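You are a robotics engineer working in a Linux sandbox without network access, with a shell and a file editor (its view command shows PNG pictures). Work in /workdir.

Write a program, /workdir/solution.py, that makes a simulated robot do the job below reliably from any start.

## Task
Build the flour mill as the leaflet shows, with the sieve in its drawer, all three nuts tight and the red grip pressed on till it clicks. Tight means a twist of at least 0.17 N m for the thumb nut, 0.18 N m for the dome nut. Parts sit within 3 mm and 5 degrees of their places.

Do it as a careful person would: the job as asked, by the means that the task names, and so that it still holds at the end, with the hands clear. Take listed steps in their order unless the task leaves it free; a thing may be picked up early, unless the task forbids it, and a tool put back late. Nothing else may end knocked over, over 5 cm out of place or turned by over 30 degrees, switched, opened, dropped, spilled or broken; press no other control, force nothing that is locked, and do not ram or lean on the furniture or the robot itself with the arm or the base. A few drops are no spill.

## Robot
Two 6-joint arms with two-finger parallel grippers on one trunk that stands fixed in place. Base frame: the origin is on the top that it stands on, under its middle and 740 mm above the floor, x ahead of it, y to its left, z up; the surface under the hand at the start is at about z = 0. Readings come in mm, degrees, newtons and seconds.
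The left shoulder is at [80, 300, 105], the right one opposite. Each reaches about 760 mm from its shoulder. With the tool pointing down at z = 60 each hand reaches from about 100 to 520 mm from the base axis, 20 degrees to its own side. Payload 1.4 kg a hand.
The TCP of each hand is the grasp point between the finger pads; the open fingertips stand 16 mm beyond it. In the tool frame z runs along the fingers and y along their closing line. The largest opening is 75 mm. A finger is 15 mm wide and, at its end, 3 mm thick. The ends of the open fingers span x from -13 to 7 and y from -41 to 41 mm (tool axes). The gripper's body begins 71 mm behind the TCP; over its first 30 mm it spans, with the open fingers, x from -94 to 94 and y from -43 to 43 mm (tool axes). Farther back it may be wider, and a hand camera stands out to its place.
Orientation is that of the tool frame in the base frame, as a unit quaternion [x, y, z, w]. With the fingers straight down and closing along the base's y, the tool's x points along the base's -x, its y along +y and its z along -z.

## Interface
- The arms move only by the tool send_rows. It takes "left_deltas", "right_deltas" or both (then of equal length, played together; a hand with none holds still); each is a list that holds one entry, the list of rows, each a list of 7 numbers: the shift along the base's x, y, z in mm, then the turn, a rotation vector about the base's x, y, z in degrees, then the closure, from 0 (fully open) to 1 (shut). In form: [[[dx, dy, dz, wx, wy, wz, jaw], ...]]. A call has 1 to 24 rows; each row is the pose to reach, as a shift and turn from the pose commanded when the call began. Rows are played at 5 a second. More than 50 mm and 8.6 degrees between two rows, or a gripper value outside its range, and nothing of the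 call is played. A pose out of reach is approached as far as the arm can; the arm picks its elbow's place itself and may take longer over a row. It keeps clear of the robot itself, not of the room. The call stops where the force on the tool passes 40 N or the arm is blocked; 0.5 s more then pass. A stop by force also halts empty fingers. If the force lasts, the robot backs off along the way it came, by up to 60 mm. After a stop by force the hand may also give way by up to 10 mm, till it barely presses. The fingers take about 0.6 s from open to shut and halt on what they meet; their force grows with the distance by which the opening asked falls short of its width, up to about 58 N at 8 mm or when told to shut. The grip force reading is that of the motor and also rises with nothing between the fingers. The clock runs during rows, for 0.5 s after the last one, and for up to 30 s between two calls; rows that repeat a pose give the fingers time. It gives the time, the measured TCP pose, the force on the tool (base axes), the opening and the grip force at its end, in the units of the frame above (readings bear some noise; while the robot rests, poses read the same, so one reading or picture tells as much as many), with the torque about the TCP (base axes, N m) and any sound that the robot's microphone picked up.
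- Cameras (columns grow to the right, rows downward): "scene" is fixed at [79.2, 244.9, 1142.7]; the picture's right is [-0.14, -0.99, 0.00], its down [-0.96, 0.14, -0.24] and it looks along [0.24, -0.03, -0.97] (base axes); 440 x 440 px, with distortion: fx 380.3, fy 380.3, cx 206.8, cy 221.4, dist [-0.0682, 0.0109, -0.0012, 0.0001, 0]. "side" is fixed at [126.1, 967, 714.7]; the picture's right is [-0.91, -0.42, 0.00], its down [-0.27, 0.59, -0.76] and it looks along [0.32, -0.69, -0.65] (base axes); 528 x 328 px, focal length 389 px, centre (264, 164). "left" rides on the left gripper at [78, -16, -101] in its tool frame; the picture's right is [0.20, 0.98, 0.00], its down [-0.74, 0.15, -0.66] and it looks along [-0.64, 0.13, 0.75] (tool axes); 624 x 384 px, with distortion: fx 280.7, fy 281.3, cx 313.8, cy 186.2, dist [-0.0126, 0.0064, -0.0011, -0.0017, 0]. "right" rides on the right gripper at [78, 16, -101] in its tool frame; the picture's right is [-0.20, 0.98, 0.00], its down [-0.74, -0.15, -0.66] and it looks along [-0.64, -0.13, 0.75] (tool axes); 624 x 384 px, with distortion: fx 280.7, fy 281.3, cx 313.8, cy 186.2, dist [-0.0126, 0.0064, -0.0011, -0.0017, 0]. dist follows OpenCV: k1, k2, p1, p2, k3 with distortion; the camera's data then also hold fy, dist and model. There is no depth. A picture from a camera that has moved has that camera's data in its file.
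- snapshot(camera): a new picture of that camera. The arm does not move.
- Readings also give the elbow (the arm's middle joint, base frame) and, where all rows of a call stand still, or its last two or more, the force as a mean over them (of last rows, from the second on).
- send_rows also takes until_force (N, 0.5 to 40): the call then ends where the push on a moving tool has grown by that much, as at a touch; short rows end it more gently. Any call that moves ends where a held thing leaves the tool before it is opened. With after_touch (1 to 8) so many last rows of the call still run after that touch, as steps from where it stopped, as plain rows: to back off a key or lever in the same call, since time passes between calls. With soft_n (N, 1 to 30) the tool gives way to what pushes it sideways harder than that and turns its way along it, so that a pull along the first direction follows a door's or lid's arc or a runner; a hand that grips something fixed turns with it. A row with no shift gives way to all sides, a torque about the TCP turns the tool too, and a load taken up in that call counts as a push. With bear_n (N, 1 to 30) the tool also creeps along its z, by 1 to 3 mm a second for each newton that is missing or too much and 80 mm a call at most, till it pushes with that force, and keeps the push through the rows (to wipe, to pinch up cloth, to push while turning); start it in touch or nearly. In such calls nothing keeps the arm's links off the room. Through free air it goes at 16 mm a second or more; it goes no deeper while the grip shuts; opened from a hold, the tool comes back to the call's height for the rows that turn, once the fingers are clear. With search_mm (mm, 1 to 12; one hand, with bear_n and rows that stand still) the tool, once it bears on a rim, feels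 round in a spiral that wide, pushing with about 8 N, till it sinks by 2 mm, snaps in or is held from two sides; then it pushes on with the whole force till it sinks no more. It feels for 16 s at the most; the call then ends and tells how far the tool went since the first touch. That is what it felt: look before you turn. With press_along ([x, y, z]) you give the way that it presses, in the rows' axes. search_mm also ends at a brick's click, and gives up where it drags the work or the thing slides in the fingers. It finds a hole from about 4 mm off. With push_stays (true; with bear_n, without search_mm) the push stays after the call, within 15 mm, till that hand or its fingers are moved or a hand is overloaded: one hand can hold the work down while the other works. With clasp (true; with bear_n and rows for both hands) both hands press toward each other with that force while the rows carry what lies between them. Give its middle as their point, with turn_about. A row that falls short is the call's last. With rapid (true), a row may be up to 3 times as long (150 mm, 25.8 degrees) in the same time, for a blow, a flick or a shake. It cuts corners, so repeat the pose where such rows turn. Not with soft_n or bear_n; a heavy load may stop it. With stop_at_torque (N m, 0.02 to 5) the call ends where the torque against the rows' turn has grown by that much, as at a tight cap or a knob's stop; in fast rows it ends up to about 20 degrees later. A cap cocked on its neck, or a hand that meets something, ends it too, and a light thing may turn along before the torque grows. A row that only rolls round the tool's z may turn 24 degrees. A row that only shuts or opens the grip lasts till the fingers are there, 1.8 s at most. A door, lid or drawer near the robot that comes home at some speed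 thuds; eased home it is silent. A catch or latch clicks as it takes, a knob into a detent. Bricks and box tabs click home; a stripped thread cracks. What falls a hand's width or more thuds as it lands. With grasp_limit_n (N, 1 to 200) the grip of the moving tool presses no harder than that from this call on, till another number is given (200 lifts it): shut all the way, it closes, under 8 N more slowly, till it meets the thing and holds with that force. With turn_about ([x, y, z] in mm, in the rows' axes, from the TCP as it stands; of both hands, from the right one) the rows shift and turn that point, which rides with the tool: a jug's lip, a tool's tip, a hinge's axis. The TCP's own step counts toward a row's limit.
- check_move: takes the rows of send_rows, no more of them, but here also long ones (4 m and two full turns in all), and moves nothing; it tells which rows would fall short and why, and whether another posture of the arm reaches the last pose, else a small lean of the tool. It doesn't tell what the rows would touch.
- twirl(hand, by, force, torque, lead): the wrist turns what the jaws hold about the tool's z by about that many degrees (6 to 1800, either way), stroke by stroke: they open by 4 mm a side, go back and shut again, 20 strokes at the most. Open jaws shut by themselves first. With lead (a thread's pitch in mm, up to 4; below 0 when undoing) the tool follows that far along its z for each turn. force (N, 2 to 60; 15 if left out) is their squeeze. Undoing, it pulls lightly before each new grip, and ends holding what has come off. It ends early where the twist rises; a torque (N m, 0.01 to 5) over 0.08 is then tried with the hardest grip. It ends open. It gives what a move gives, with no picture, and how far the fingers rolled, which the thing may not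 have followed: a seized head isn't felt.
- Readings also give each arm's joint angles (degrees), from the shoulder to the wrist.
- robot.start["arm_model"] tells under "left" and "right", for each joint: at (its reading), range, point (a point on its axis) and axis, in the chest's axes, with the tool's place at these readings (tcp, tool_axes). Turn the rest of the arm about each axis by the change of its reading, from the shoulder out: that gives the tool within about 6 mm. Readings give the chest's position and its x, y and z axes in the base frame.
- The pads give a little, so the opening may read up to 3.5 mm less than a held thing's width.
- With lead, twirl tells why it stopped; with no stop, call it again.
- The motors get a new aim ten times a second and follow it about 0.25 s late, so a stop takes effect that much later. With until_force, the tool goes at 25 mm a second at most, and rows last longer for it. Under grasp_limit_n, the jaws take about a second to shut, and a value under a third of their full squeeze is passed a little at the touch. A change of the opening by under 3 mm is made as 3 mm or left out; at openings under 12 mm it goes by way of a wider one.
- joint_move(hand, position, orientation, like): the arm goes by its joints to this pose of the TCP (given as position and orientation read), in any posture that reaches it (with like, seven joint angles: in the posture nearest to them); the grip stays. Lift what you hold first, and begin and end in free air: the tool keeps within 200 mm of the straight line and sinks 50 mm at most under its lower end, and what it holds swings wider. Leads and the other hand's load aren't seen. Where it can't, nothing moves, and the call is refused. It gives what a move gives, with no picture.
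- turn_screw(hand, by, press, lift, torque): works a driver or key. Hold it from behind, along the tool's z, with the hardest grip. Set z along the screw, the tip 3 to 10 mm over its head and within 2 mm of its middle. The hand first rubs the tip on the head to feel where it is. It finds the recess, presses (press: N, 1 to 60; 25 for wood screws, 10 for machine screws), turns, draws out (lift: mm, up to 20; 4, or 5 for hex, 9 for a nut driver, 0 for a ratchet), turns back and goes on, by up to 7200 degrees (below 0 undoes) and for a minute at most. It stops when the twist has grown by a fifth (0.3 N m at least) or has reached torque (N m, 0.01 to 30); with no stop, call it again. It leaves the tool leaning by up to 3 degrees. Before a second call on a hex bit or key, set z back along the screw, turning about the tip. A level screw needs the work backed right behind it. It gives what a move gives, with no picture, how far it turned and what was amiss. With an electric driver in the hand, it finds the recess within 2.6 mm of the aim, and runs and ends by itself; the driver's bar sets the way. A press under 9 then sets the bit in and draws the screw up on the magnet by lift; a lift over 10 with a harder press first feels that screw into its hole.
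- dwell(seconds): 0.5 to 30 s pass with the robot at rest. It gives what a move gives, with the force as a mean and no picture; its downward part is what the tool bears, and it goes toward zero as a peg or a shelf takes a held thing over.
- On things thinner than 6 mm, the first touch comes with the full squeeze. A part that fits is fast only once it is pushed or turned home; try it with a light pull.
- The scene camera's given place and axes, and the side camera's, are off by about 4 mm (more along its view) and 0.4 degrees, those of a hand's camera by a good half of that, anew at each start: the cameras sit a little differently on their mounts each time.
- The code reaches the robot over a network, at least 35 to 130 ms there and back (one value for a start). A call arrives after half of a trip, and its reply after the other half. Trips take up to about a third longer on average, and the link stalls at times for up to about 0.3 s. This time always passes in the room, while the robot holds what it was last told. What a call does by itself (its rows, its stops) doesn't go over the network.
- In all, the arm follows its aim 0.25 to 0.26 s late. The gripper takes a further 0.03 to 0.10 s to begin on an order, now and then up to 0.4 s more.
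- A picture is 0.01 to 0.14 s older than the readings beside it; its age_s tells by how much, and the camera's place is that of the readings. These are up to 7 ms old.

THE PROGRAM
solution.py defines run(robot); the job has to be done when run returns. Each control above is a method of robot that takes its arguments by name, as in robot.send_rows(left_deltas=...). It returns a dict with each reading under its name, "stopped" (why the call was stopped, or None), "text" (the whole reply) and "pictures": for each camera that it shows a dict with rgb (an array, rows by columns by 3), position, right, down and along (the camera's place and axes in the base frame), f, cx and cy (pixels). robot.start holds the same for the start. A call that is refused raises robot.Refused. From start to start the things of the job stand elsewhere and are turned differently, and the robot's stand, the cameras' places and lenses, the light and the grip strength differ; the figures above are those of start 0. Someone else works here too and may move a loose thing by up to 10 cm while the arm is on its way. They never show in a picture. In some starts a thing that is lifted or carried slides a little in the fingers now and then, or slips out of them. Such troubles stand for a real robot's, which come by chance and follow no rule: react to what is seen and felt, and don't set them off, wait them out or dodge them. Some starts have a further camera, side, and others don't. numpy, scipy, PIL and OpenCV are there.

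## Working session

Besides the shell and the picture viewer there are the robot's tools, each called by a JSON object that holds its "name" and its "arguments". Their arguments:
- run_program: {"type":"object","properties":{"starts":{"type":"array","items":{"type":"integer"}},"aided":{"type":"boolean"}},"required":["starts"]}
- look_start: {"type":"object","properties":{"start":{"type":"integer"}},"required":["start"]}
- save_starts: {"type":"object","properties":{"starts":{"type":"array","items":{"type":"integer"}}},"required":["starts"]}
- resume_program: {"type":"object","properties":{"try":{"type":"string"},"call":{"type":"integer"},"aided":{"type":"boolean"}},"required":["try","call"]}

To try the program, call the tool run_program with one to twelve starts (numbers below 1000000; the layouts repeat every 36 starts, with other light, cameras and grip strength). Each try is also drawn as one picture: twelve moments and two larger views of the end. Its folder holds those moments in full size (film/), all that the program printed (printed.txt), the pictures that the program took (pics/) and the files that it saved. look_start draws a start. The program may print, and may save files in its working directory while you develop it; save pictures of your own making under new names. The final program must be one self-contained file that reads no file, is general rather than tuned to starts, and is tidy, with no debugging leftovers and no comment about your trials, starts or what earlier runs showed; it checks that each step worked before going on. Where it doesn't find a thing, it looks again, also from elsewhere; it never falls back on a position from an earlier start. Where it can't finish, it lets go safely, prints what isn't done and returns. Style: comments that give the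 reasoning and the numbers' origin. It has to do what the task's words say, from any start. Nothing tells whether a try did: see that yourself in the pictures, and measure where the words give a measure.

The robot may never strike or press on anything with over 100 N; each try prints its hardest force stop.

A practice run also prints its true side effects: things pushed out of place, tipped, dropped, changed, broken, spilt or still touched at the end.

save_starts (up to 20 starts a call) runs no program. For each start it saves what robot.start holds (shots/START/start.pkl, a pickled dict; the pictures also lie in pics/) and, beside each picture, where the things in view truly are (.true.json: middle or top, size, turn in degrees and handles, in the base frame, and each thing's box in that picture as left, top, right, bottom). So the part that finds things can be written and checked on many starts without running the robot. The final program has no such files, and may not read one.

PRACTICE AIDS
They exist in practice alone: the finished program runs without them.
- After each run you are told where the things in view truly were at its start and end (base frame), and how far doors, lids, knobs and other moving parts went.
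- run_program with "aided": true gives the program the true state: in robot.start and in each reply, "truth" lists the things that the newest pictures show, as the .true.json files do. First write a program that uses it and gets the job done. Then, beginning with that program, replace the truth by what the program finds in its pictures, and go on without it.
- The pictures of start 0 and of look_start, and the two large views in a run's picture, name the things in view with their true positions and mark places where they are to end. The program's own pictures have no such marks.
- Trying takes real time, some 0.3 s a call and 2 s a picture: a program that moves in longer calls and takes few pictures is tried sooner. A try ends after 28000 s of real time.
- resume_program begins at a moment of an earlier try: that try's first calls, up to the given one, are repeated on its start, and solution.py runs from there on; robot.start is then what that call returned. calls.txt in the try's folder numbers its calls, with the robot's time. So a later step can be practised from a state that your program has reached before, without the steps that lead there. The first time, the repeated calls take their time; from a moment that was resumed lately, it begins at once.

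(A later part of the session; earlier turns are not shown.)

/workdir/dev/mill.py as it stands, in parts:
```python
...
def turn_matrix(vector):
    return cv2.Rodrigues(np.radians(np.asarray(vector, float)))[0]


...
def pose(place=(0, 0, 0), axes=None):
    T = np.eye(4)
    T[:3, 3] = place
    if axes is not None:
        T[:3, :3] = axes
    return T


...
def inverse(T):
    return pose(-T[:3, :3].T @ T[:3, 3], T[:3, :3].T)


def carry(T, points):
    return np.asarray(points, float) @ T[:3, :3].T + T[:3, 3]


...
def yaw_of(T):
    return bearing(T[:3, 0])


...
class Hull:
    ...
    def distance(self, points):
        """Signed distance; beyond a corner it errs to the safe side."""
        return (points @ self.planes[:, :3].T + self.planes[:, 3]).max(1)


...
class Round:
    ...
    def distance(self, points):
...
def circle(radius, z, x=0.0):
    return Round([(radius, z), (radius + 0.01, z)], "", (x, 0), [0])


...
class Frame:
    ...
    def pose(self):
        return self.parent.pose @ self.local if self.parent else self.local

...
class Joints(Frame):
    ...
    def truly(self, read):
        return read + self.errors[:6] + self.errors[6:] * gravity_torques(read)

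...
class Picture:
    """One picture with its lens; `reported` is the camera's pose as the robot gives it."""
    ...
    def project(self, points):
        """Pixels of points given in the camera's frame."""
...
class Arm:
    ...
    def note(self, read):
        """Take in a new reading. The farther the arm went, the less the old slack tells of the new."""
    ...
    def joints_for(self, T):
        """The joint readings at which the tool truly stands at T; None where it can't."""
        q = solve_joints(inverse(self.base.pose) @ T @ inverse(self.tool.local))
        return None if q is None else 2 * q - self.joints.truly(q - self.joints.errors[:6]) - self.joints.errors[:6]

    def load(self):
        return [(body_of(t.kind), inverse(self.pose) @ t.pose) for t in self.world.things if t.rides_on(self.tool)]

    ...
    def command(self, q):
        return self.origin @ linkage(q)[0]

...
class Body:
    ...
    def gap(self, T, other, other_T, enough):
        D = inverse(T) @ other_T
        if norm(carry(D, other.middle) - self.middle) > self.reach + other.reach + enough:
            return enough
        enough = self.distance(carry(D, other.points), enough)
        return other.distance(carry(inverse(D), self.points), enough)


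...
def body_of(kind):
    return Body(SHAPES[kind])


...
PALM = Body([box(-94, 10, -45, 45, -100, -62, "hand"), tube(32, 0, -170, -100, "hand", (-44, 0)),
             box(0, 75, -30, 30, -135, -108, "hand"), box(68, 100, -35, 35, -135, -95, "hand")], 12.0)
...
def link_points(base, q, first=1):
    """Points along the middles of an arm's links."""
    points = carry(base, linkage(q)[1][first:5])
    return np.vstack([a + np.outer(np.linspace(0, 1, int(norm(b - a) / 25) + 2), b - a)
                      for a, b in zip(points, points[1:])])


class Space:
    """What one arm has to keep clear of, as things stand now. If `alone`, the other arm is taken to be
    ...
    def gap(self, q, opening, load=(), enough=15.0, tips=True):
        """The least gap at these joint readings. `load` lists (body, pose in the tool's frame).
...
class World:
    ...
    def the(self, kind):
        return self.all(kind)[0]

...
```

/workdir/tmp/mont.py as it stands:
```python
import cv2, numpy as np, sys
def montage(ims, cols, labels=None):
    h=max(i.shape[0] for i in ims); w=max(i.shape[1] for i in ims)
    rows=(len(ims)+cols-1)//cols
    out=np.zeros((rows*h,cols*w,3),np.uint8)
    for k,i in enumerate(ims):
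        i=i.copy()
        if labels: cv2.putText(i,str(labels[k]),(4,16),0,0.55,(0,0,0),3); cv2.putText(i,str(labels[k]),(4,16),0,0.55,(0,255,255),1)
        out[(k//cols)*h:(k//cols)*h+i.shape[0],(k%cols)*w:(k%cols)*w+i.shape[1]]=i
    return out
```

```bash
cd /workdir; cat dev/lg.sh; cat dev/mo.py; awk '/^=== /{p=1} p' runs/048_start16/log.txt | grep -v offer | cut -c1-250 | sed -n '1,75p'
```

```text
#!/bin/bash
# lg.sh run-prefix from-regex lines [width] : part of a log (short form)
d=$(ls -d /workdir/runs/$1 | tail -1); python3 /workdir/dev/short.py $d/log.txt | grep -m1 -E -A${3:-40} "$2" | cut -c1-${4:-200}
"""mo.py run cols scale n1 n2 ... -> tmp/m.png montage of overlays (ov/) ; prefix r for raw pics"""
import sys,glob,cv2; sys.path.insert(0,'/workdir/tmp')
from mont import montage
d=sorted(glob.glob('/workdir/runs/*'))[-1] if sys.argv[1]=='-' else glob.glob(f'/workdir/runs/{sys.argv[1]}*')[0]
cols=int(sys.argv[2]); sc=float(sys.argv[3]); ims=[]; L=sys.argv[4:]
for n in L:
    if n[0]=='r':
        f=glob.glob(f'{d}/pics/{int(n[1:]):03d}_*.png')[0]; im=cv2.imread(f); im=cv2.resize(im,None,fx=2,fy=2,interpolation=cv2.INTER_CUBIC)
        if 'left' in f or 'right' in f: im=im[::-1,::-1]
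    else: im=cv2.imread(f'{d}/ov/{int(n):04d}.jpg')
    ims.append(cv2.resize(im,None,fx=sc,fy=sc,interpolation=cv2.INTER_AREA))
cv2.imwrite('/workdir/tmp/m.png',montage(ims,cols,L))
=== grip* t=45
  * way grip 0.9 left 35 [0.0]
22 t=76.8 r5.1 l 1 d [0. 0. 0. 0. 0. 0.] j0.37  got [0.  0.2 0.2] [0. 0. 0.] z 239.1 w 48.0 0.1 F [ 0.1 -0.1  0.4] M [0.04, 0.03, -0.01]  
23 t=83.2 r1.4 l 22 d [ 166.9 -382.5 -141.4  -22.4  -35.    48.8] j0.37  got [ 167.7 -380.8 -141. ] [-22.4 -35.   48.8] z 98.1 w 48.0 0.0 F [ 0.6 -0.5  0.4] M [0.0, 0.04, -0.02]  
24 look 1.7s case n871 e0.63 f0.81 s2 d1.5 | rack n266 e0.54 f0.63 s2 d1.1 | grip n121 e0.79 f0.71 s1 d0.8
25 t=86.2 r0.7 l 5 d [ -1.4  -1.4 -37.8   0.   -0.1  -0.1] j0.37 {'until_force': 14} got [ -2.   -2.2 -36.8] [-0.3 -0.2 -0.2] z 61.3 w 48.0 0.0 F [1.3 1.  0.9] M [-0.02, 0.04, -0.06]  
26 look 1.1s case n734 e0.58 f0.72 s1 d0.5 | grip n134 e0.81 f0.74 s0 d0.5
27 t=88.3 r0.5 l 3 d [  0.2  -0.4 -19.1  -0.    0.   -0. ] j0.37 {'until_force': 14} got [  0.1   0.  -18.5] [-0.1 -0.  -0. ] z 42.8 w 48.0 0.1 F [-0.3  0.5  1.7] M [-0.01, -0.02, 0.0]  
28 look 1.3s case n519 e0.61 f0.67 s3 d0.5 | grip n141 e0.76 f0.78 s0 d0.2
29 t=89.9 r0.3 l 2 d [-0.1  0.1 -6.2  0.   0.   0. ] j0.37  got [-0.1 -0.1 -6.6] [0. 0. 0.] z 36.2 w 48.0 0.0 F [-1.9  1.4 -0.7] M [0.02, 0.0, -0.03]  
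30 t=90.9 r0.3 l 1 d [0. 0. 0. 0. 0. 0.] j1.00  got [ 0.9  0.1 -0.7] [0.1 0.1 0. ] z 35.5 w 30.0 49.8 F [-0.4  0.5  0.8] M [0.01, 0.01, 0.02]  
31 look 0.8s grip n120 e0.80 f0.65 s2 d0.8
32 t=92.7 r0.6 l 4 d [ 0.7  0.5 32.3 -0.  -0.3  0.5] j1.00  got [-1.8  1.4 28.3] [0.3 0.2 0.5] z 63.8 w 30.0 49.8 F [-0.8  1.2 -0.4] M [-0.05, -0.01, 0.02]  
33 look 1.0s grip n122 e0.81 f0.68 s0 d0.2
34 t=105.0 r4.1 l 24 d [-45.  175.7 119.3 -45.5   5.3  79.2] j1.00  got [-42.1 175.  122.6] [-44.5   4.9  79.1] z 186.4 w 30.0 50.2 F [ 2.5 -1.   2.2] M [0.04, 0.02, 0.03]  
35 t=110.5 r2.4 l 24 d [ -76.    92.4 -108.6  -33.9  -14.1   68.1] j1.00  got [ -76.7   91.7 -108.4] [-34.3 -14.7  68.6] z 78.0 w 29.9 49.7 F [-0.6 -3.1 -1.7] M [0.04, 0.0, 0.04]  
36 t=111.5 r0.5 l 2 d [ 0.2 -0.2  1.6 -0.2  0.1 -0. ] j1.00  got [-0.4 -0.3 -0.1] [-0.3  0.1  0. ] z 77.9 w 29.9 49.8 F [ 0.4 -0.4 -0.3] M [0.03, 0.0, 0.01]  
37 t=112.5 r0.6 l 1 d [0. 0. 0. 0. 0. 0.] j0.20  got [-0.1  0.2  0.3] [-0.  -0.1  0.1] z 78.2 w 59.9 0.0 F [ 0.2 -0.9 -0.5] M [0.0, 0.01, -0.02]  
   ## dropped grip 70
38 t=113.6 r0.3 l 2 d [-0.5 -0.1  0.2 -0.3 -0.   0.2] j0.20  got [0.3 0.1 0.6] [-0.1  0.4 -0.2] z 78.8 w 59.9 0.0 F [-0.7 -0.8 -0.7] M [0.02, -0.02, -0.01]  
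39 t=114.6 r0.3 l 1 d [0. 0. 0. 0. 0. 0.] j0.04  got [-0.3  0.2  0. ] [0. 0. 0.] z 78.8 w 71.9 0.0 F [-0.   0.2 -0.7] M [0.03, -0.01, 0.0]  
40 t=116.2 r0.5 l 5 d [ 0.7  0.2 45.6 -0.1  0.4 -0.1] j0.04  got [ 0.2 -0.7 45.1] [-0.5 -0.   0.1] z 123.9 w 71.9 0.0 F [0.1 0.7 0.1] M [0.03, 0.03, 0.0]  
42 t=121.6 r1.3 l 20 d [ 97.6 -65.8 105.6  45.5  19.8 -89.8] j0.04  got [ 97.2 -65.4 106.5] [ 45.7  19.6 -89.9] z 230.4 w 71.9 0.1 F [-0.6 -0.6 -2.2] M [0.02, -0.02, 0.02]  
44 t=126.3 r1.3 l 17 d [-138.2  144.6    0.    19.1   18.3  -76.9] j0.04  got [-136.2  143.9    1.1] [ 19.5  18.2 -77. ] z 231.5 w 71.9 0.1 F [ 1.1 -0.3  0.1] M [-0.01, -0.03, 0.02]  
  * took grip 1.38 0
47 t=139.3 r2.8 l 23 d [ -88.2 -104.2 -107.3   13.6  -21.8  120.1] j0.04  got [ -89.8 -103.4 -108.3] [ 13.  -21.6 119.7] z 123.2 w 71.9 0.0 F [ 0.1  0.4 -0.1] M [-0.02, 0.0, 0.0]  
  * took grip 1.91 180
  * found grip [ 63.1 438.2  37. ] moved 165 lean 180
   ## est grip [ 63.1 438.2  18.5] lean 180 dir -166 | truth 
  * spot grip left [130. 520.] -90 21.9 lean 180
50 t=174.3 r5.4 l 1 d [0. 0. 0. 0. 0. 0.] j0.37  got [-0.5  0.2 -0.3] [0.2 0.2 0.6] z 122.9 w 47.8 0.0 F [-0.7  0.3 -0.3] M [0.02, 0.0, 0.02]  
51 t=189.0 r2.9 l 24 d [  -2.5   15.5   -9.1  -35.1   40.1 -110.4] j0.37  got [-1.3 15.8 -7. ] [ -35.    40.2 -110.5] z 115.9 w 47.8 0.1 F [1.3 1.6 2.6] M [0.02, 0.03, 0.03]  
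52 t=190.6 r0.6 l 9 d [ -1.7 -12.9 -55.2 -18.7   4.1 -19.7] j0.37  got [ -1.8  -8.6 -40.5] [-13.5   3.4 -14.2] z 75.4 w 47.8 0.1 F [0.3 0.8 0.6] M [-0.02, 0.03, -0.01] ["left hand out of reach, approached as far as the arm can: row 5 (row 5: the arm 
  * TROUBLE the left arm was stopped on its way: left hand out of reach, approached as far as the arm can
    in <lambda> right roll_over relay pick take_hold reach_for travel go | truth: 
53 t=191.6 r0.3 l 2 d [0. 0. 0. 0. 0. 0.] j0.37  got [ 0.  -0.1  0. ] [0. 0. 0.] z 75.4 w 47.8 0.1 F [ 0.8 -0.2  0.3] M [-0.02, 0.01, 0.0]  
54 t=192.6 r0.3 l 1 d [0. 0. 0. 0. 0. 0.] j0.20  got [0.4 1.2 0.1] [ 0.3 -0.  -0. ] z 75.5 w 59.8 0.0 F [0.1 0.1 0.7] M [-0.1, 0.02, 0.01]  
55 t=194.2 r0.5 l 5 d [ 0.9  0.9 45.1  0.3 -0.  -0.1] j0.20  got [-0.3 -0.7 42.5] [-0.3  0.4  0.1] z 118.0 w 59.9 0.2 F [-0.6  0.7 -0.5] M [0.03, 0.01, 0.0]  
  * spot grip left [194.8 468.8] -35 10.5 lean 108
56 t=205.1 r2.2 l 1 d [0. 0. 0. 0. 0. 0.] j0.37  got [0.1 0.1 0.3] [ 0.1 -0.1 -0. ] z 118.3 w 47.8 0.0 F [-0.1 -0.1 -0.9] M [0.02, 0.0, 0.02]  
  * TROUBLE no clear way
    in <lambda> right roll_over pick take_hold reach_for travel go route | truth: 
57 t=214.3 r1.7 l 2 d [-0.7 -0.4 -2.2 -0.2  0.2  0.1] j0.37  got [-0.2  0.  -0.2] [-0.  -0.1 -0. ] z 118.1 w 47.8 0.1 F [0.5 0.8 0.3] M [0.0, 0.0, 0.0]  
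58 t=215.3 r0.3 l 1 d [0. 0. 0. 0. 0. 0.] j0.20  got [0.2 0.2 0. ] [0. 0. 0.] z 118.1 w 59.9 0.1 F [0.5 0.6 0.8] M [-0.02, 0.02, 0.02]  
59 t=216.5 r0.4 l 3 d [ 0.3  0.1 26.8 -0.  -0.1 -0. ] j0.20  got [-0.1 -1.  23.6] [0.1 0.1 0.1] z 141.7 w 59.9 0.0 F [-0.4  0.4 -0.9] M [0.03, 0.0, 0.03]  
  * spot grip left [332.4 180. ] 0 7.4 lean 108
60 t=225.5 r2.0 l 1 d [0. 0. 0. 0. 0. 0.] j0.37  got [ 1.  -0.3  0.2] [-0.5  0.1 -0.2] z 141.9 w 47.8 0.0 F [-0.9 -0.9 -1.2] M [0.04, -0.02, 0.0]  
61 t=228.1 r0.8 l 8 d [  2.1  -5.7 -61.6  -2.8  10.4  -5. ] j0.37  got [  1.   -5.2 -59. ] [-3.  10.2 -4.6] z 82.9 w 47.8 0.1 F [-1.   1.3  1. ] M [-0.03, 0.0, 0.0]  
62 look 1.5s drawer n196 e0.69 f0.07 s1 d1.3 | bridge n92 e0.74 f0.59 s1 d0.8 | grip n54 e0.53 f0.47 s3 d1.9
63 t=229.4 r0.4 l 5 d [ -1.6   0.7 -37.9   0.    0.4  -0.2] j0.37 {'until_force': 14} got [ 0.   0.5 -4.6] [ 0.1 -0.1  0.1] z 78.3 w 47.8 0.1 F [ 0.3 -0.7  1. ] M [-0.02, 0.0, -0.02] ["left hand out of reach, approached as far as the arm can: row 1 (
  * TROUBLE the fingers met something over the grip
    in <lambda> right roll_over pick take_hold reach_for | truth: 
64 t=230.4 r0.3 l 2 d [0. 0. 0. 0. 0. 0.] j0.37  got [0.  0.  0.1] [0. 0. 0.] z 78.4 w 47.8 0.1 F [-0.3 -0.2  0.7] M [-0.03, 0.04, 0.01]  
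65 t=231.4 r0.3 l 1 d [0. 0. 0. 0. 0. 0.] j0.20  got [ 0.5  0.8 -0.5] [ 0.5  0.2 -0.6] z 77.9 w 59.9 0.0 F [0.5 0.8 0.9] M [-0.06, -0.03, -0.01]  
66 t=232.8 r0.4 l 4 d [ 1.   0.7 44.7  0.5  0.2 -0.6] j0.20  got [ 0.7 -0.5 43.5] [-0.1  0.5 -0.2] z 121.4 w 59.9 0.0 F [-0.2  0.8 -0.4] M [0.0, 0.01, 0.01]  
  * spot grip left [331.8 180. ] 0 6.8 lean 100
67 t=240.2 r1.5 l 1 d [0. 0. 0. 0. 0. 0.] j0.37  got [0.2 0.1 0.1] [0. 0. 0.] z 121.5 w 47.8 0.0 F [-0.2  0.1 -0. ] M [0.03, -0.02, -0.01]  
68 t=245.9 r1.4 l 22 d [ -6.5   7.1 -40.5  -1.    4.4 119.7] j0.37  got [ -6.7   5.8 -39. ] [ -0.8   4.6 119. ] z 82.5 w 47.8 0.1 F [ 0.7 -1.4  0.2] M [-0.02, 0.01, 0.01]  
69 look 1.4s grip n47 e0.43 f0.70 s0 d1.5 | bush n93 e0.78 f0.60 s1 d1.9
70 t=248.7 r0.7 l 5 d [ -0.4   0.1 -37.5   0.2  -0.   -0. ] j0.37 {'until_force': 14} got [ -0.9   2.6 -35.8] [0.4 0.  0.2] z 46.7 w 47.8 0.0 F [0.9 0.1 1.6] M [0.0, 0.01, -0.02]  
71 look 1.0s grip n59 e0.43 f0.39 s2 d3.6 | bush n104 e0.65 f0.52 s0 d0.9
72 t=250.7 r0.5 l 3 d [ -0.2   0.7 -18.2   0.    0.1   0. ] j0.37 {'until_force': 14} got [ -0.5   0.5 -19.3] [0. 0. 0.] z 27.4 w 47.8 0.0 F [ 1.1 -0.6  0.5] M [-0.04, -0.02, 0.03]  
73 look 1.1s grip n66 e0.49 f0.34 s3 d3.9 | bush n116 e0.73 f0.57 s1 d0.4
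74 t=252.2 r0.4 l 2 d [ 0.9 -0.1 -3.1  0.  -0.   0. ] j0.37  got [ 1.2  0.1 -3.8] [0. 0. 0.] z 23.6 w 47.8 0.0 F [-0.8 -0.2  0.4] M [-0.02, 0.02, -0.01]  
75 t=253.2 r0.4 l 1 d [0. 0. 0. 0. 0. 0.] j1.00  got [ 0.1 -0.9 -0.1] [-0.1 -0.   0.3] z 23.5 w 29.8 50.3 F [-0.1  0.5  0.2] M [-0.01, 0.01, -0.02]  
76 look 1.1s grip WIDE n63 e0.85 f0.31 s4 d8.0
77 t=254.8 r0.6 l 3 d [ 0.2 -0.6 30.  -0.4 -0.2 -0.5] j1.00  got [ 0.6 -0.5 27.8] [-0.4 -0.  -0.2] z 51.3 w 29.8 49.6 F [ 0.4  1.5 -1.1] M [0.02, -0.01, 0.07]  
78 look 1.0s grip n63 e0.85 f0.29 s1 d3.2
79 t=262.8 r2.8 l 24 d [ 318.6 -172.8  207.7   66.5  -38.8  -76.5] j1.00  got [ 318.  -170.6  204.9] [ 65.9 -38.3 -77.1] z 256.2 w 29.8 49.6 F [-2.   1.2 -3.4] M [-0.03, 0.0, -0.08]  
80 t=267.2 r1.8 l 19 d [ -22.2  -94.6 -205.1   -1.9  -10.5  -16.5] j1.00  got [ -22.1  -97.7 -200.7] [ -1.8 -11.2 -16.3] z 55.5 w 29.8 50.4 F [0.9 0.  0.2] M [0.02, 0.02, -0.01]  
81 look 1.6s rack n276 e0.77 f0.49 s4 d2.1 | pillar n69 e0.52 f0.76 s0 d0.4 | grip n61 e0.80 f0.61 s1 d0.4
82 t=269.5 r0.8 l 5 d [ -0.8   0.2 -27.4   0.2  -1.4  -0.5] j1.00  got [ -1.2   1.5 -26. ] [-0.2 -1.6 -0.4] z 29.5 w 29.8 50.0 F [-0.3 -0.1  1.3] M [0.03, 0.0, -0.01]  
83 t=270.7 r0.5 l 3 d [ 0.7 -0.6 -4.5 -0.1 -0.4 -0. ] j1.00  got [ 1.4 -1.1 -5.1] [0.1 0.  0. ] z 24.4 w 29.8 49.9 F [ 0.6 -0.4 -0.7] M [0.01, 0.0, -0.02]  
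84 t=272.0 r0.5 l 3 d [ 0.  0. -5.  0.  0.  0.] j1.00  got [ 1.6 -0.4 -0.6] [-0.3 -0.5  0. ] z 23.8 w 29.8 50.5 F [-0.1 -0.6  2.8] M [0.0, 0.02, -0.02]  
85 t=273.0 r0.4 l 2 d [ 1.5 -0.4  4.3 -0.   0.2  0.2] j1.00  got [-0.1  0.2  0.2] [ 0.2  0.2 -0.1] z 24.0 w 29.8 50.1 F [ 0.1  1.4 -0.3] M [0.0, -0.06, 0.02]  
```

View /workdir/runs/048_start16/film.png

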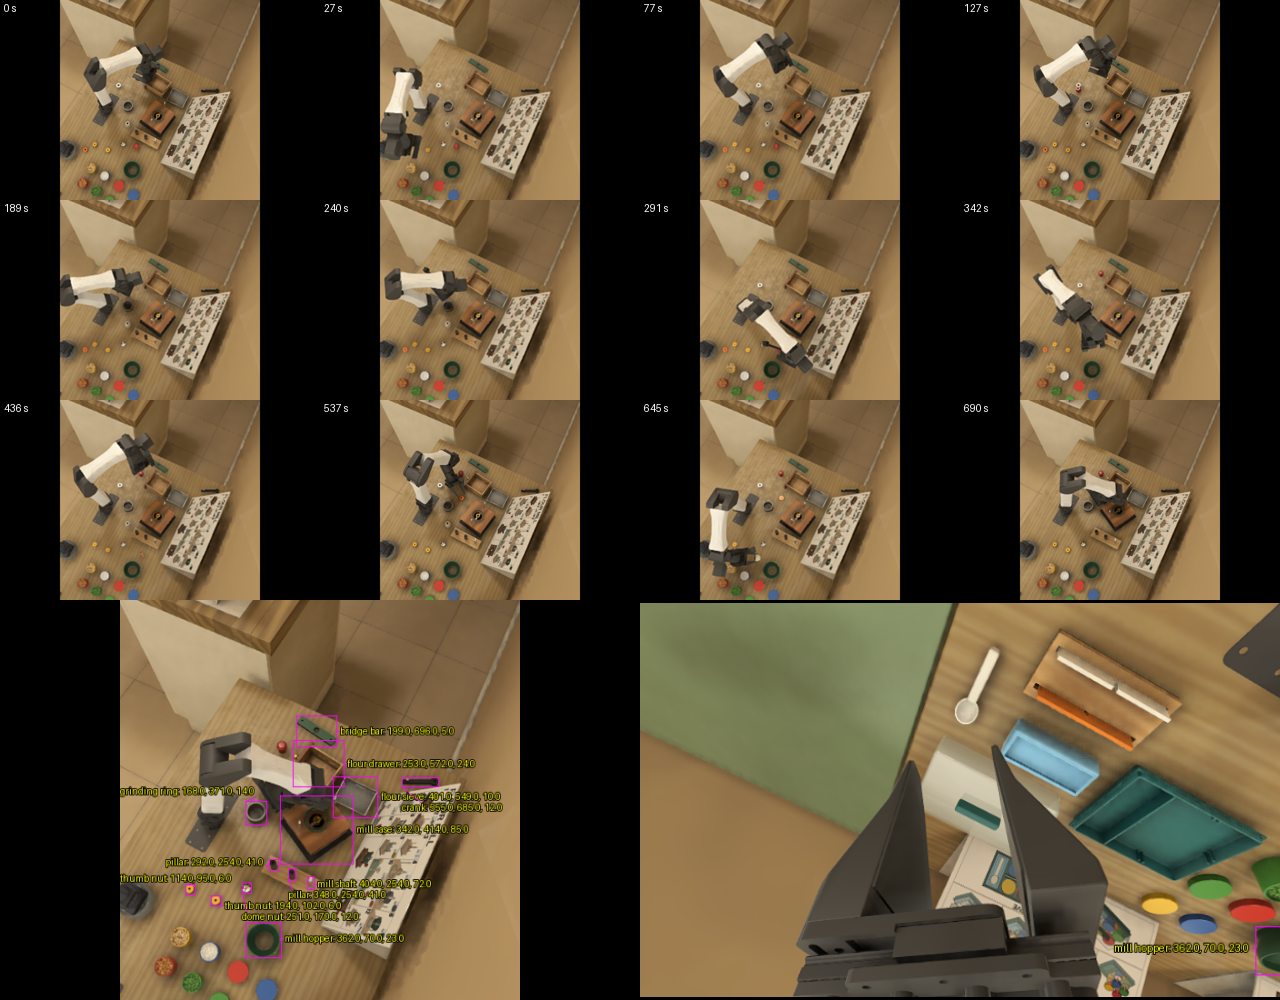

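```bash
cd /workdir; grep -B8 -A2 "forearm on" runs/048_start16/log.txt | grep -v offer | cut -c1-330 | head -14; grep -o "row 5 (row 5.*" runs/048_start16/log.txt | cut -c1-400;  grep -o "row 1 (row 1.*" runs/048_start16/log.txt | cut -c1-400; ls runs/048_start16 runs/048_start16/film; tail -5 runs/048_start16/calls.txt | cut -c1-300
```

```text
266 t=672.9 r0.4 l 3 d [  0.1  -0.2 -19.2  -0.1   0.4   0.1] j0.31 {'until_force': 14} got [  0.   -0.2 -19.4] [-0.1  0.3  0.3] z 30.6 w 51.9 0.0 F [-0.3 -0.3  1.3] M [0.01, 0.01, 0.03]  
267 look 0.8s hopper n355 e0.70 f0.58 s1 d0.8 | cone n177 e0.52 f0.45 s3 d1.4
268 t=674.4 r0.3 l 2 d [ 0.4  0.3 -4.6 -0.4  1.2  0.5] j0.31  got [ 0.9  0.1 -4.6] [-0.7  1.3  0.6] z 26.0 w 51.9 0.0 F [0.7 0.3 0.6] M [0.03, 0.01, 0.03]  
269 t=675.4 r0.4 l 1 d [0. 0. 0. 0. 0. 0.] j1.00  got [ 0.4  0.4 -0.3] [-0.1  0.1  0.1] z 25.7 w 34.7 50.0 F [-0.4 -0.1  1.2] M [0.02, -0.03, 0.04]  
270 look 0.8s cone n157 e0.51 f0.42 s3 d1.4
271 t=677.3 r0.7 l 4 d [ 0.5 -0.2 31.6 -0.1 -0.7 -0. ] j1.00  got [-2.   1.1 27.6] [ 0.4 -0.  -0.1] z 53.3 w 34.7 50.0 F [-0.1  0.  -2.2] M [-0.01, -0.04, 0.01]  
272 look 0.8s cone WIDE n150 e0.60 f0.37 s1 d3.7
273 t=685.6 r3.5 l 24 d [-49.3 288.2 143.7  50.5 -12.9  95.5] j1.00  got [-48.1 284.8 146.5] [ 50.4 -13.4  94.6] z 199.8 w 34.7 50.1 F [1.2 0.  2.2] M [-0.06, 0.06, -0.06]  
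274 t=689.6 r1.9 l 19 d [ -78.2   87.  -136.3   -5.3   41.8   34.4] j1.00  got [ -86.    75.7 -119.3] [-3.1 41.3 35.2] z 80.5 w 34.7 49.9 F [-0.1 -0.8 -0.4] M [-0.01, 0.08, 0.02] ['the left forearm leant on something, up to 23 N', 'stops so far: 1', 'stopped in row 18 (left hand): the arm was blocked (forearm on something outsid
  * TROUBLE the left arm was stopped on its way: stopped in row 18 (left hand): the arm was blocked (forearm on something outside); the commanded pose is now the measured one
    in <lambda> right roll_over put_down travel go | truth: 
--- done cone
row 5 (row 5: the arm would meet the robot's body; short by 8.0 mm and 3.0 degrees)"] 
row 1 (row 1: the arm would meet the robot's body; short by 5.0 mm and 0.0 degrees)"] 
runs/048_start16:
calls.txt
film
film.png
fits.pkl
loc_0046.pkl
loc_0048.pkl
loc_0142.pkl
loc_0146.pkl
loc_0231.pkl
loc_0235.pkl
log.txt
ov
pics
printed.txt
raw
solution.py

runs/048_start16/film:
00_0s.png
01_27s.png
02_77s.png
03_127s.png
04_189s.png
05_240s.png
06_291s.png
07_342s.png
08_436s.png
09_537s.png
10_645s.png
11_690s.png
271 677.3 s send_rows
272 677.4 s snapshot
273 685.6 s send_rows
274 689.6 s send_rows
275 689.8 s snapshot
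```

```bash
cd /workdir; export PYTHONPATH=$PYTHONPATH:/workdir/tmp:/workdir/dev:/workdir/src OMP_NUM_THREADS=1; cat > tmp/t2.py <<'EOF'
import sys,pickle; sys.path.insert(0,'/workdir/dev')
from mill import *
np.set_printoptions(precision=1,suppress=True,linewidth=170)
d='/workdir/runs/048_start16/'
w,views,things=pickle.load(open(d+'loc_0235.pkl','rb'))
R=[]
with open(d+'fits.pkl','rb') as f:
    while True:
        try: R.append(pickle.load(f))
        except EOFError: break
r=R[-1]; print(r['n'],r['kind'],r['hands'][0][1])
a=w.arms['left']; T=r['hands'][0][1]; q=a.joints_for(T); a.note(a.command(q))
P=a.read
for dl in ([-48.1,284.8,146.5,50.4,-13.4,94.6],[-86,75.7,-119.3,-3.1,41.3,35.2]):
    P=pose(P[:3,3]+dl[:3],turn_matrix(dl[3:])@P[:3,:3]); a.note(P); print(a.joints.read, P[:3,3])
    pts=carry(a.base.pose,a.joints.points); print(pts)
case=w.the('case'); print('case',case.place,yaw_of(case.pose),carry(case.pose,[(56,0,170),(-56,0,170)]))
print('gap',Space(a).gap(a.joints.read,35,(),100))
L=link_points(a.base.pose,a.joints.truly(a.joints.read)); print('link gap',body_of('case').distance(carry(inverse(case.pose),L),200)-42,'palm',PALM.gap(a.pose,body_of('case'),case.pose,200))
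import glob
pk=pickle.load(open(d+'raw/0275_scene.pkl','rb')); im=cv2.imread(d+'raw/0275_scene.png'); pk['rgb']=im[:,:,::-1]; pic=Picture(pk)
z=4; im=cv2.resize(im,None,fx=z,fy=z,interpolation=cv2.INTER_CUBIC); E=inverse(w.overhead.pose)
for p in L:
    u=pic.project(carry(E,p)); rad=42*pic.focal[0]/carry(E,p)[2]; cv2.circle(im,tuple(((u+.5)*z).astype(int)),int(rad*z),(0,255,0),1)
for p in carry(a.pose,PALM.points): u=pic.project(carry(E,p)); cv2.circle(im,tuple(((u+.5)*z).astype(int)),1,(255,255,0),-1)
u=((pic.project(carry(E,pts[3]))+.5)*z).astype(int)
cv2.imwrite('/workdir/tmp/m.png',im[max(0,u[1]-350):u[1]+450,max(0,u[0]-400):u[0]+400])
EOF
python tmp/t2.py; python - <<'EOF'
import cv2
a=cv2.imread('/workdir/runs/048_start16/film/11_690s.png'); print(a.shape)
b=cv2.imread('/workdir/tmp/m.png'); import numpy as np
h=b.shape[0]; a=a[int(a.shape[0]*.2):int(a.shape[0]*.75),int(a.shape[1]*.15):int(a.shape[1]*.75)]; a=cv2.resize(a,None,fx=h/a.shape[0],fy=h/a.shape[0],interpolation=cv2.INTER_CUBIC)
cv2.imwrite('/workdir/tmp/m.png',np.hstack([b,a[:h]]))
EOF
```

```text
272 cone [[  0.7   0.6  -0.3 269.8]
 [  0.4  -0.7  -0.5 102.4]
 [ -0.6   0.2  -0.8  53.7]
 [  0.    0.    0.    1. ]]
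[ -2.4 -23.5 110.6  84.8  21.  -47.9] [221.6 383.4 200. ]
[[ 56.5 305.4 103.1]
 [ 76.5 304.8 103.4]
 [-32.  307.9 344.1]
 [208.9 300.1 418.5]
 [220.5 299.9 345.4]
 [220.5 299.9 345.4]]
[ 29.9  11.8 122.6  80.2  26.4 -41.8] [135.6 459.1  80.7]
[[ 56.5 305.4 103.1]
 [ 73.7 315.5 103.4]
 [117.3 343.5 362.2]
 [305.3 452.9 234.5]
 [270.4 431.8 172.7]
 [270.4 431.8 172.7]]
case [351.7 388.3   0. ] -99.12796627999846 [[342.8 333.  170. ]
 [360.6 443.5 170. ]]
gap 13.734724342676913
link gap 36.12233319699861 palm 17.734724342676913
(400, 640, 3)
```

View /workdir/tmp/m.png

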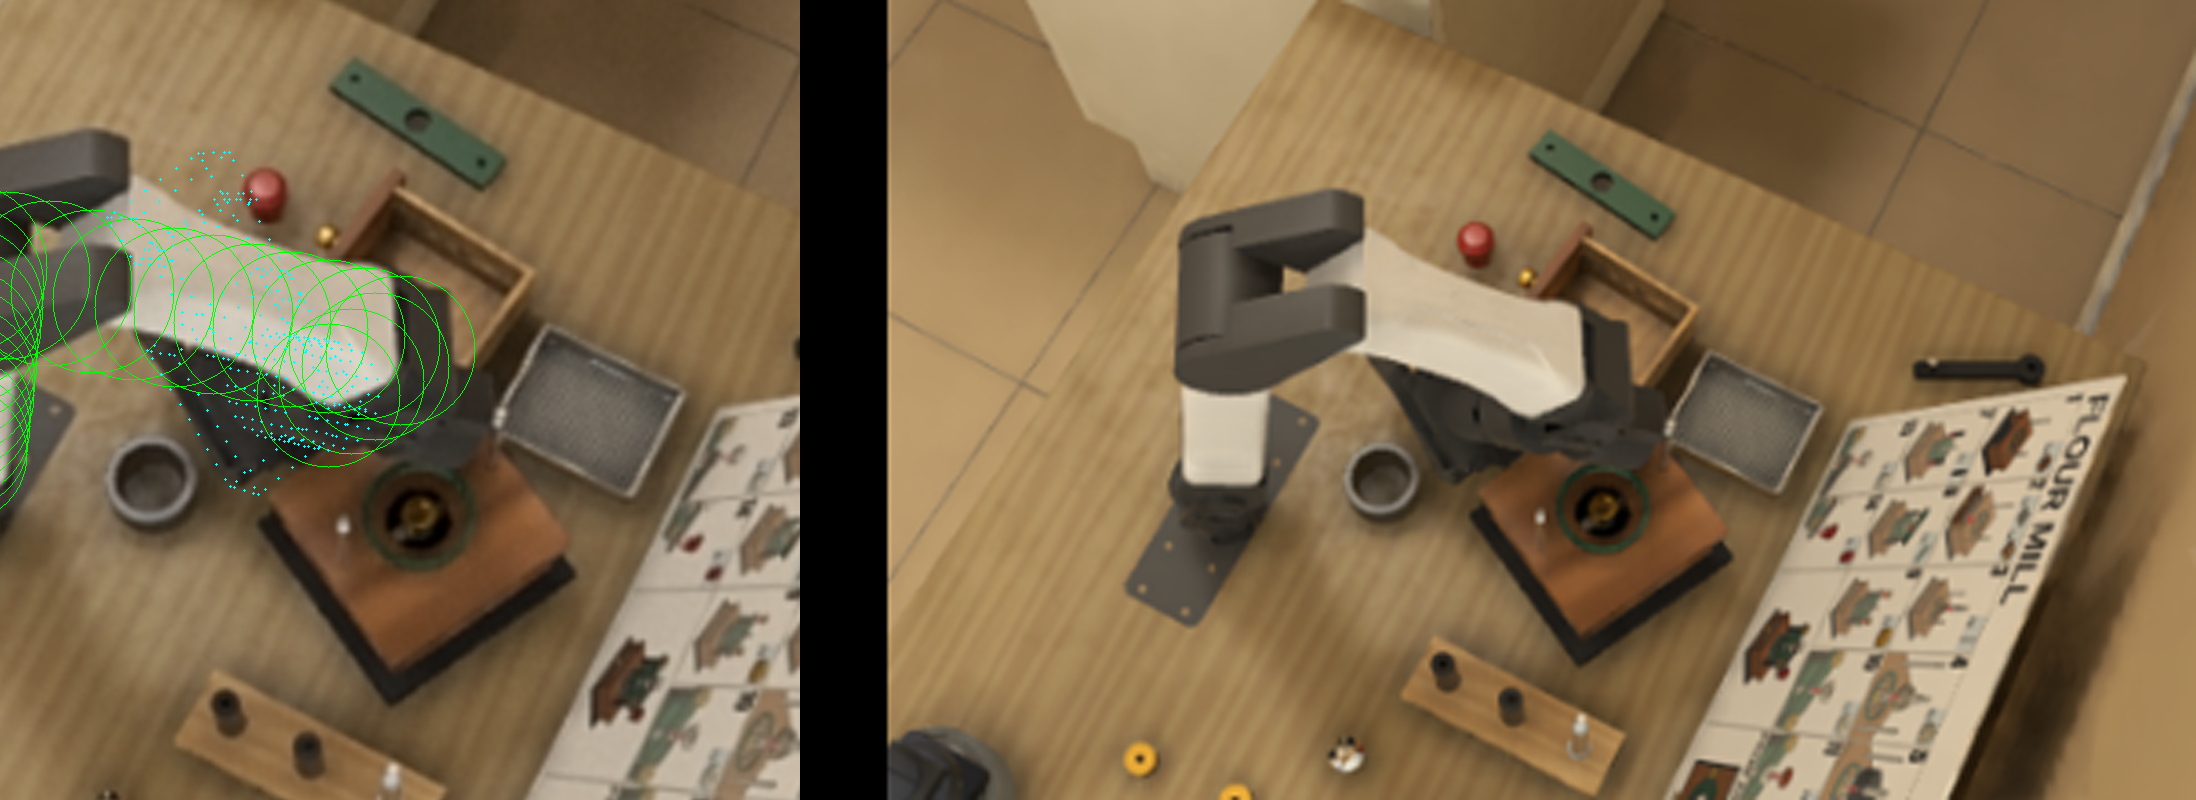

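```bash
cd /workdir; dev/lg.sh 048_start15 'way pillar 8.5' 62 170 2>/dev/null
```

```text
 * way pillar 8.5 right 60 [(2.9)]
183 l24 d -288,508,29 r48/48 got -288,509,32 z238 w58.6 F0,1,-1  
184 l2 d -2.3,0.1,0 got -1.9,0.5,0.3 z238 w58.6 F0,0,1  
185 r1 d 0,0,0 got 0.2,0,0 z238 w32.6 F0,0,0  
186 r24 d 332,555,-82 r59/59 got 332,553,-80 z157 w32.6 F0,0,0  
187 r9 d -51,66,-68 r9/10 got -51,67,-73 z85 w32.6 F2,1,1  
188 L drawer n124 e.58 f.47 s0 d1.1 | pillar n149 e.75 f.69 s4 d3.2 | bridge n51 e.66 f.57 s1 d0.7
189 r5 d -1.1,3.3,-38 got -0.4,4.1,-30 z55 w32.6 F0,-1,0 until_force:14 
190 L pillar n167 e.78 f.64 s4 d1.1
191 r3 d -0.6,0.1,-19 got -0.9,-0.1,-19 z36 w32.6 F0,0,1 until_force:14 
192 L grip n127 e.60 f.66 s1 d1.1 | pillar n175 e.77 f.58 s0 d0.1
193 r2 d -0.8,0.5,-7.2 got -0.2,-0.1,-7.9 z28 w32.6 F0,0,2  
194 r1 d 0,0,0 got -1.3,-0.2,-0.3 z28 w16.6c F-2,-1,0  
195 L pillar n122 e.64 f.33 s7 d0.9
196 r4 d 0,-2.4,34 got -1.1,-3,22 z50 w16.6c F0,0,-2  
197 L pillar n123 e.64 f.30 s0 d1.0
198 r24 d -110,0.5,220 r65/65 got -107,2.7,224 z274 w16.6c F0,0,0  
199 r24 d -72,-11,-21 r99/99 got -74,-11,-17 z257 w16.6c F-4,-1,-2  
200 L case n219 e.56 f.64 s4 d2.0 | pillar BAD n123 e.53 f.01 s4 d0.5 | drawer n317 e.68 f.46 s3 d1.4 | bridge n148 e.84 f.74 s0 d0.3
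201 r3 d 0.4,1,-9.5 got 2.1,0,-10 z246 w16.6c F4,2,0  
202 L case n223 e.55 f.66 s1 d1.0 | pillar n123 e.65 f.02 s3 d0.4 | drawer n322 e.69 f.42 s1 d0.4 | bridge n146 e.85 f.73 s1 d0.6
203 r2 d -0.5,0,-1.2 got -0.5,0.7,-3.2 z243 w16.6c F1,1,1  
204 r2 d 0.3,-0.2,2.1 got 0,-0.5,0 z243 w16.6c F1,0,-2  
205 r2 d 0.5,0.4,2.1 got 0.4,0.3,3 z246 w16.6c F0,0,-1  
 * aligned [0 -0.1 3.3 0.2 0.6 -0]
206 r11 d 0,0,-14 got -0.5,0.1,-3.4 z242 w16.6c F1,1,2  
 * sank to [1.4 -0.9 -0 -0.8 -0.4 0.1]
207 r5 d 0,0,10 got -0.6,-0.7,6.9 z249 w16.6c F2,0,1  
208 r24 d 2.1,-1.5,-16 r4/3 got 0.8,1.6,-18 z231 w16.6c F3,1,1  
209 r5 d -2.1,1.5,6 r4/2 got 0.2,-1.2,2.8 z234 w16.6c F1,1,1  
 * felt [-0.3 0.2 -8.3 0.3 0.6 -0.3]
210 r4 d 0.2,0,-20 r1/2 got -1.8,-1.6,-8.7 z226 w16.6c F0,0,3  
211 r4 d 2,1.7,-20 r2/1 got -0.7,0,-1.6 z224 w16.6c F0,-5,7  
212 r9 d -3.7,-3.8,36 r4/1 got 0.8,-1.1,7.4 z231 w16.6c F2,2,-1  
213 r5 d 2.3,0.7,24 r3/3 got 1.7,0.6,26 z258 w16.6c F0,0,-1  
 * TROUBLE the pillar does not go on
 in <lambda> fit_part bring lower | truth:
214 r5 d -0.1,0,-0 got 0,0,0.1 z258 w16.6c F-1,-1,-1  
215 L case n210 e.55 f.58 s1 d1.2 | pillar n122 e.63 f.06 s4 d2.5 | drawer n315 e.67 f.41 s2 d1.2 | bridge n147 e.85 f.74 s0 d0.3
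216 r2 d -0.5,1.5,-4.7 r2/1 got 0.4,0.7,-3.7 z254 w16.6c F1,0,1  
217 r2 d 0.3,0.5,-6 got -0.7,1.2,-7 z247 w16.6c F-4,-2,-1  
218 L case n199 e.59 f.67 s1 d0.5 | pillar n107 e.60 f.01 s0 d1.1 | drawer n318 e.69 f.51 s1 d0.4 | bridge n145 e.84 f.72 s0 d0.3
219 r2 d 0.6,0.2,-1.2 got 0.9,-0.1,-0.9 z246 w16.6c F1,-1,1  
 * aligned [0.4 0.3 2.6 0.1 0.1 0.3]
220 r11 d 0,0,-14 r0/2 got -0.4,0.8,-5 z241 w16.6c F1,0,3  
 * sank to [3.2 -0.9 -2.3 -0.7 -1.5 0.4]
221 r5 d 0,0,10 got -0.6,-0.2,5.1 z246 w16.6c F2,0,2  
222 r24 d 2,-1.2,-17 r4/4 got 1.4,1,-20 z227 w16.6c F6,2,1  
223 r5 d -2,1.2,6.1 r4/2 got -1.5,-0.5,1.8 z228 w16.6c F0,0,-2  
 * felt [1.5 1.8 -15 0.9 0.5 0.5]
224 r4 d 1.7,-1,-20 r1/3 got 0.3,-3.2,-3.8 z225 w16.6c F3,-3,5  
225 r4 d 1.5,2.2,-20 r3/1 got -0.7,-0.1,-2.1 z223 w16.6c F1,-5,8  
226 r9 d -4.3,-5,39 r5/1 got 1,-0.7,7.9 z230 w16.6c F-1,1,0  
227 r5 d 1.7,1.2,27 r3/3 got 1.8,1,27 z257 w16.6c F0,0,0  
 * TROUBLE the pillar does not go on
 in <lambda> fit_part bring lower | truth:
228 r5 d 0,-0.1,-0 got 0,0,0.1 z257 w16.6c F0,0,-1  
229 L case n209 e.57 f.65 s0 d0.8 | pillar n118 e.60 f.02 s2 d1.8 | drawer n314 e.68 f.49 s1 d0.8 | bridge n147 e.85 f.73 s0 d0.3
230 r2 d -1.6,0.8,-2.8 r2/1 got -0.3,0.9,-3.4 z254 w16.6c F0,0,0  
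231 r2 d -0.3,-0.4,-4.5 got -1.2,0.1,-3.9 z250 w16.6c F7,1,2  
232 L case n187 e.60 f.68 s1 d0.7 | pillar n101 e.74 f.00 s0 d0.5 | drawer n316 e.68 f.48 s0 d0.3 | bridge n145 e.84 f.75 s0 d0.3
233 r2 d -0.3,-0.2,-2.5 got 0.2,-0.5,-3.4 z247 w16.6c F2,0,1  
234 r2 d 0.7,0.1,0.6 got 0,-0.5,-0.2 z246 w16.6c F0,1,-1  
```

```bash
cd /workdir; dev/lg.sh 048_start12 'spot cone right' 32 190 2>/dev/null
```

```text
 * spot cone right [136 -23.4] -210 7.4 lean 32
93 l24 d -0.1,576,65 r43/43 got -0.2,577,66 z238 w60.2 F2,-1,-2  
94 l1 d 0,0,0 got 0.1,0,-0.1 z238 w60.2 F0,0,1  
95 r1 d 0,0,0 got 0,0.1,0 z237 w50.9 F1,-1,1  
96 r24 d -18,560,-140 r76/75 got -16,559,-139 z99 w50.9 F2,2,2  
97 r1 d 0,0,0 got -0.7,0.2,-0.1 z98 w50.9 F0,1,0  
98 L case n721 e.62 f.66 s1 d1.5 | drawer n294 e.52 f.49 s3 d1.1 | cone WIDE n73 e.61 f.59 s1 d2.7
99 r5 d -1.8,-4,-37 r6/6 got -3.2,-3.3,-35 z63 w50.9 F1,-1,0 until_force:14 
100 L case n576 e.66 f.62 s1 d1.0 | cone BAD n184 e.27 f.65 s3 d1.2
101 r3 d -0.3,0.8,-20 got -0.3,0.2,-20 z43 w50.9 F0,0,0 until_force:14 
102 L case n479 e.63 f.55 s0 d0.7 | cone BAD n192 e.31 f.65 s4 d1.3
103 r2 d 0.7,0.4,-4.9 got 1.2,0.3,-4.9 z38 w50.9 F-1,0,2  
104 r2 d -1.3,0.4,0.5 got -1.6,0.8,-0.1 z38 w50.9 F1,0,1  
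105 r1 d 0,0,0 got 0.2,0.2,0.1 z38 w35.0c F0,-1,0  
106 L cone BAD n174 e.30 f.55 s3 d1.1
107 r4 d 0.1,-0.8,32 got -0.5,-4,25 z63 w35.0c F0,0,-2  
108 L cone BAD n174 e.30 f.62 s2 d0.9
109 r24 d -16,-7.7,53 r101/100 got -16,-5.7,56 z120 w34.8c F-2,-2,-2  
110 r13 d 6.1,4.9,-68 r33/33 got 6.2,5.7,-67 z53 w34.8c F0,0,0  
111 L cone BAD n171 e.28 f.44 s1 d0.8 | ring n257 e.47 f.40 s1 d1.1 | bush n89 e.81 f.57 s1 d1.2
112 r5 d 0.7,-0.1,-26 got 0.9,0.3,-25 z28 w34.8c F1,0,0  
113 r3 d -1.2,0.2,-4.7 got -1.8,0.7,-1.4 z26 w34.8c F0,0,1  
114 r3 d 0,0,-5 got -0.4,0.5,-0.4 z26 w34.8c F0,0,7  
115 r3 d 0.2,1,8.5 got 0.2,-0.4,0.5 z26 w34.8c F-1,-1,0  
116 r1 d 0,0,0 got 0.7,0.9,0.2 z27 w48.8 F0,0,1  
117 r5 d 1.2,0,46 got 0.2,-1,43 z70 w48.8 F0,0,-1  
118 L ring n284 e.51 f.50 s2 d1.2 | cone BAD n145 e.28 f.51 s3 d9.7 | bush n99 e.82 f.66 s1 d1.2
 * TROUBLE the cone does not stand where it was put
 in <lambda> right roll_over put_down | truth: cone at [120.0, -14.0, 15.0] y-150.0 t113
119 r2 d -0.1,-0.8,-2.9 got 0.2,-0.1,-0.2 z70 w48.8 F-1,0,0  
120 r1 d 0,0,0 got -0.1,0.1,0 z70 w60.8 F0,0,0  
121 r5 d 0.3,-0.3,46 got -0.1,-1.1,43 z113 w60.8 F0,0,-1  
123 r24 d 81,-85,111 r148/148 got 81,-84,111 z224 w60.8 F-1,0,0  
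```

```bash
cd /workdir; export PYTHONPATH=$PYTHONPATH:/workdir/tmp:/workdir/dev:/workdir/src OMP_NUM_THREADS=1; dev/lg.sh 048_start12 'lean 170' 30 150 2>/dev/null | grep -E " L |##|\*"; python dev/mo.py 048_start12 3 0.5 98 102 108 111 118 80 2>&1 | tail -1
```

```text
 * spot cone left [151.1 -22] -240 3.1 lean 170
57 L cone n117 e.84 f.80 s6 d0.8 | bush n99 e.82 f.68 s1 d0.9 | thumb nut n51 e.73 f.58 s0 d0.4
59 L cone n101 e.76 f.69 s3 d1.1 | bush n117 e.80 f.76 s0 d0.6
61 L cone n116 e.78 f.67 s1 d0.7 | bush n133 e.75 f.75 s2 d0.4
64 L cone n102 e.86 f.70 s8 d1.1
66 L cone n101 e.71 f.59 s1 d0.3
69 L rack n179 e.82 f.05 s3 d2.5 | cone n101 e.88 f-0.22 s0 d0.1 | pillar n50 e.81 f.52 s1 d0.4
76 L rack n180 e.82 f.10 s1 d1.3 | cone n152 e.57 f.06 s1 d2.1 | pillar n50 e.77 f.54 s0 d0.3
 ## flipped
 * offer cone 0 0.45 0.59 [151.1 -19.5] 0
```

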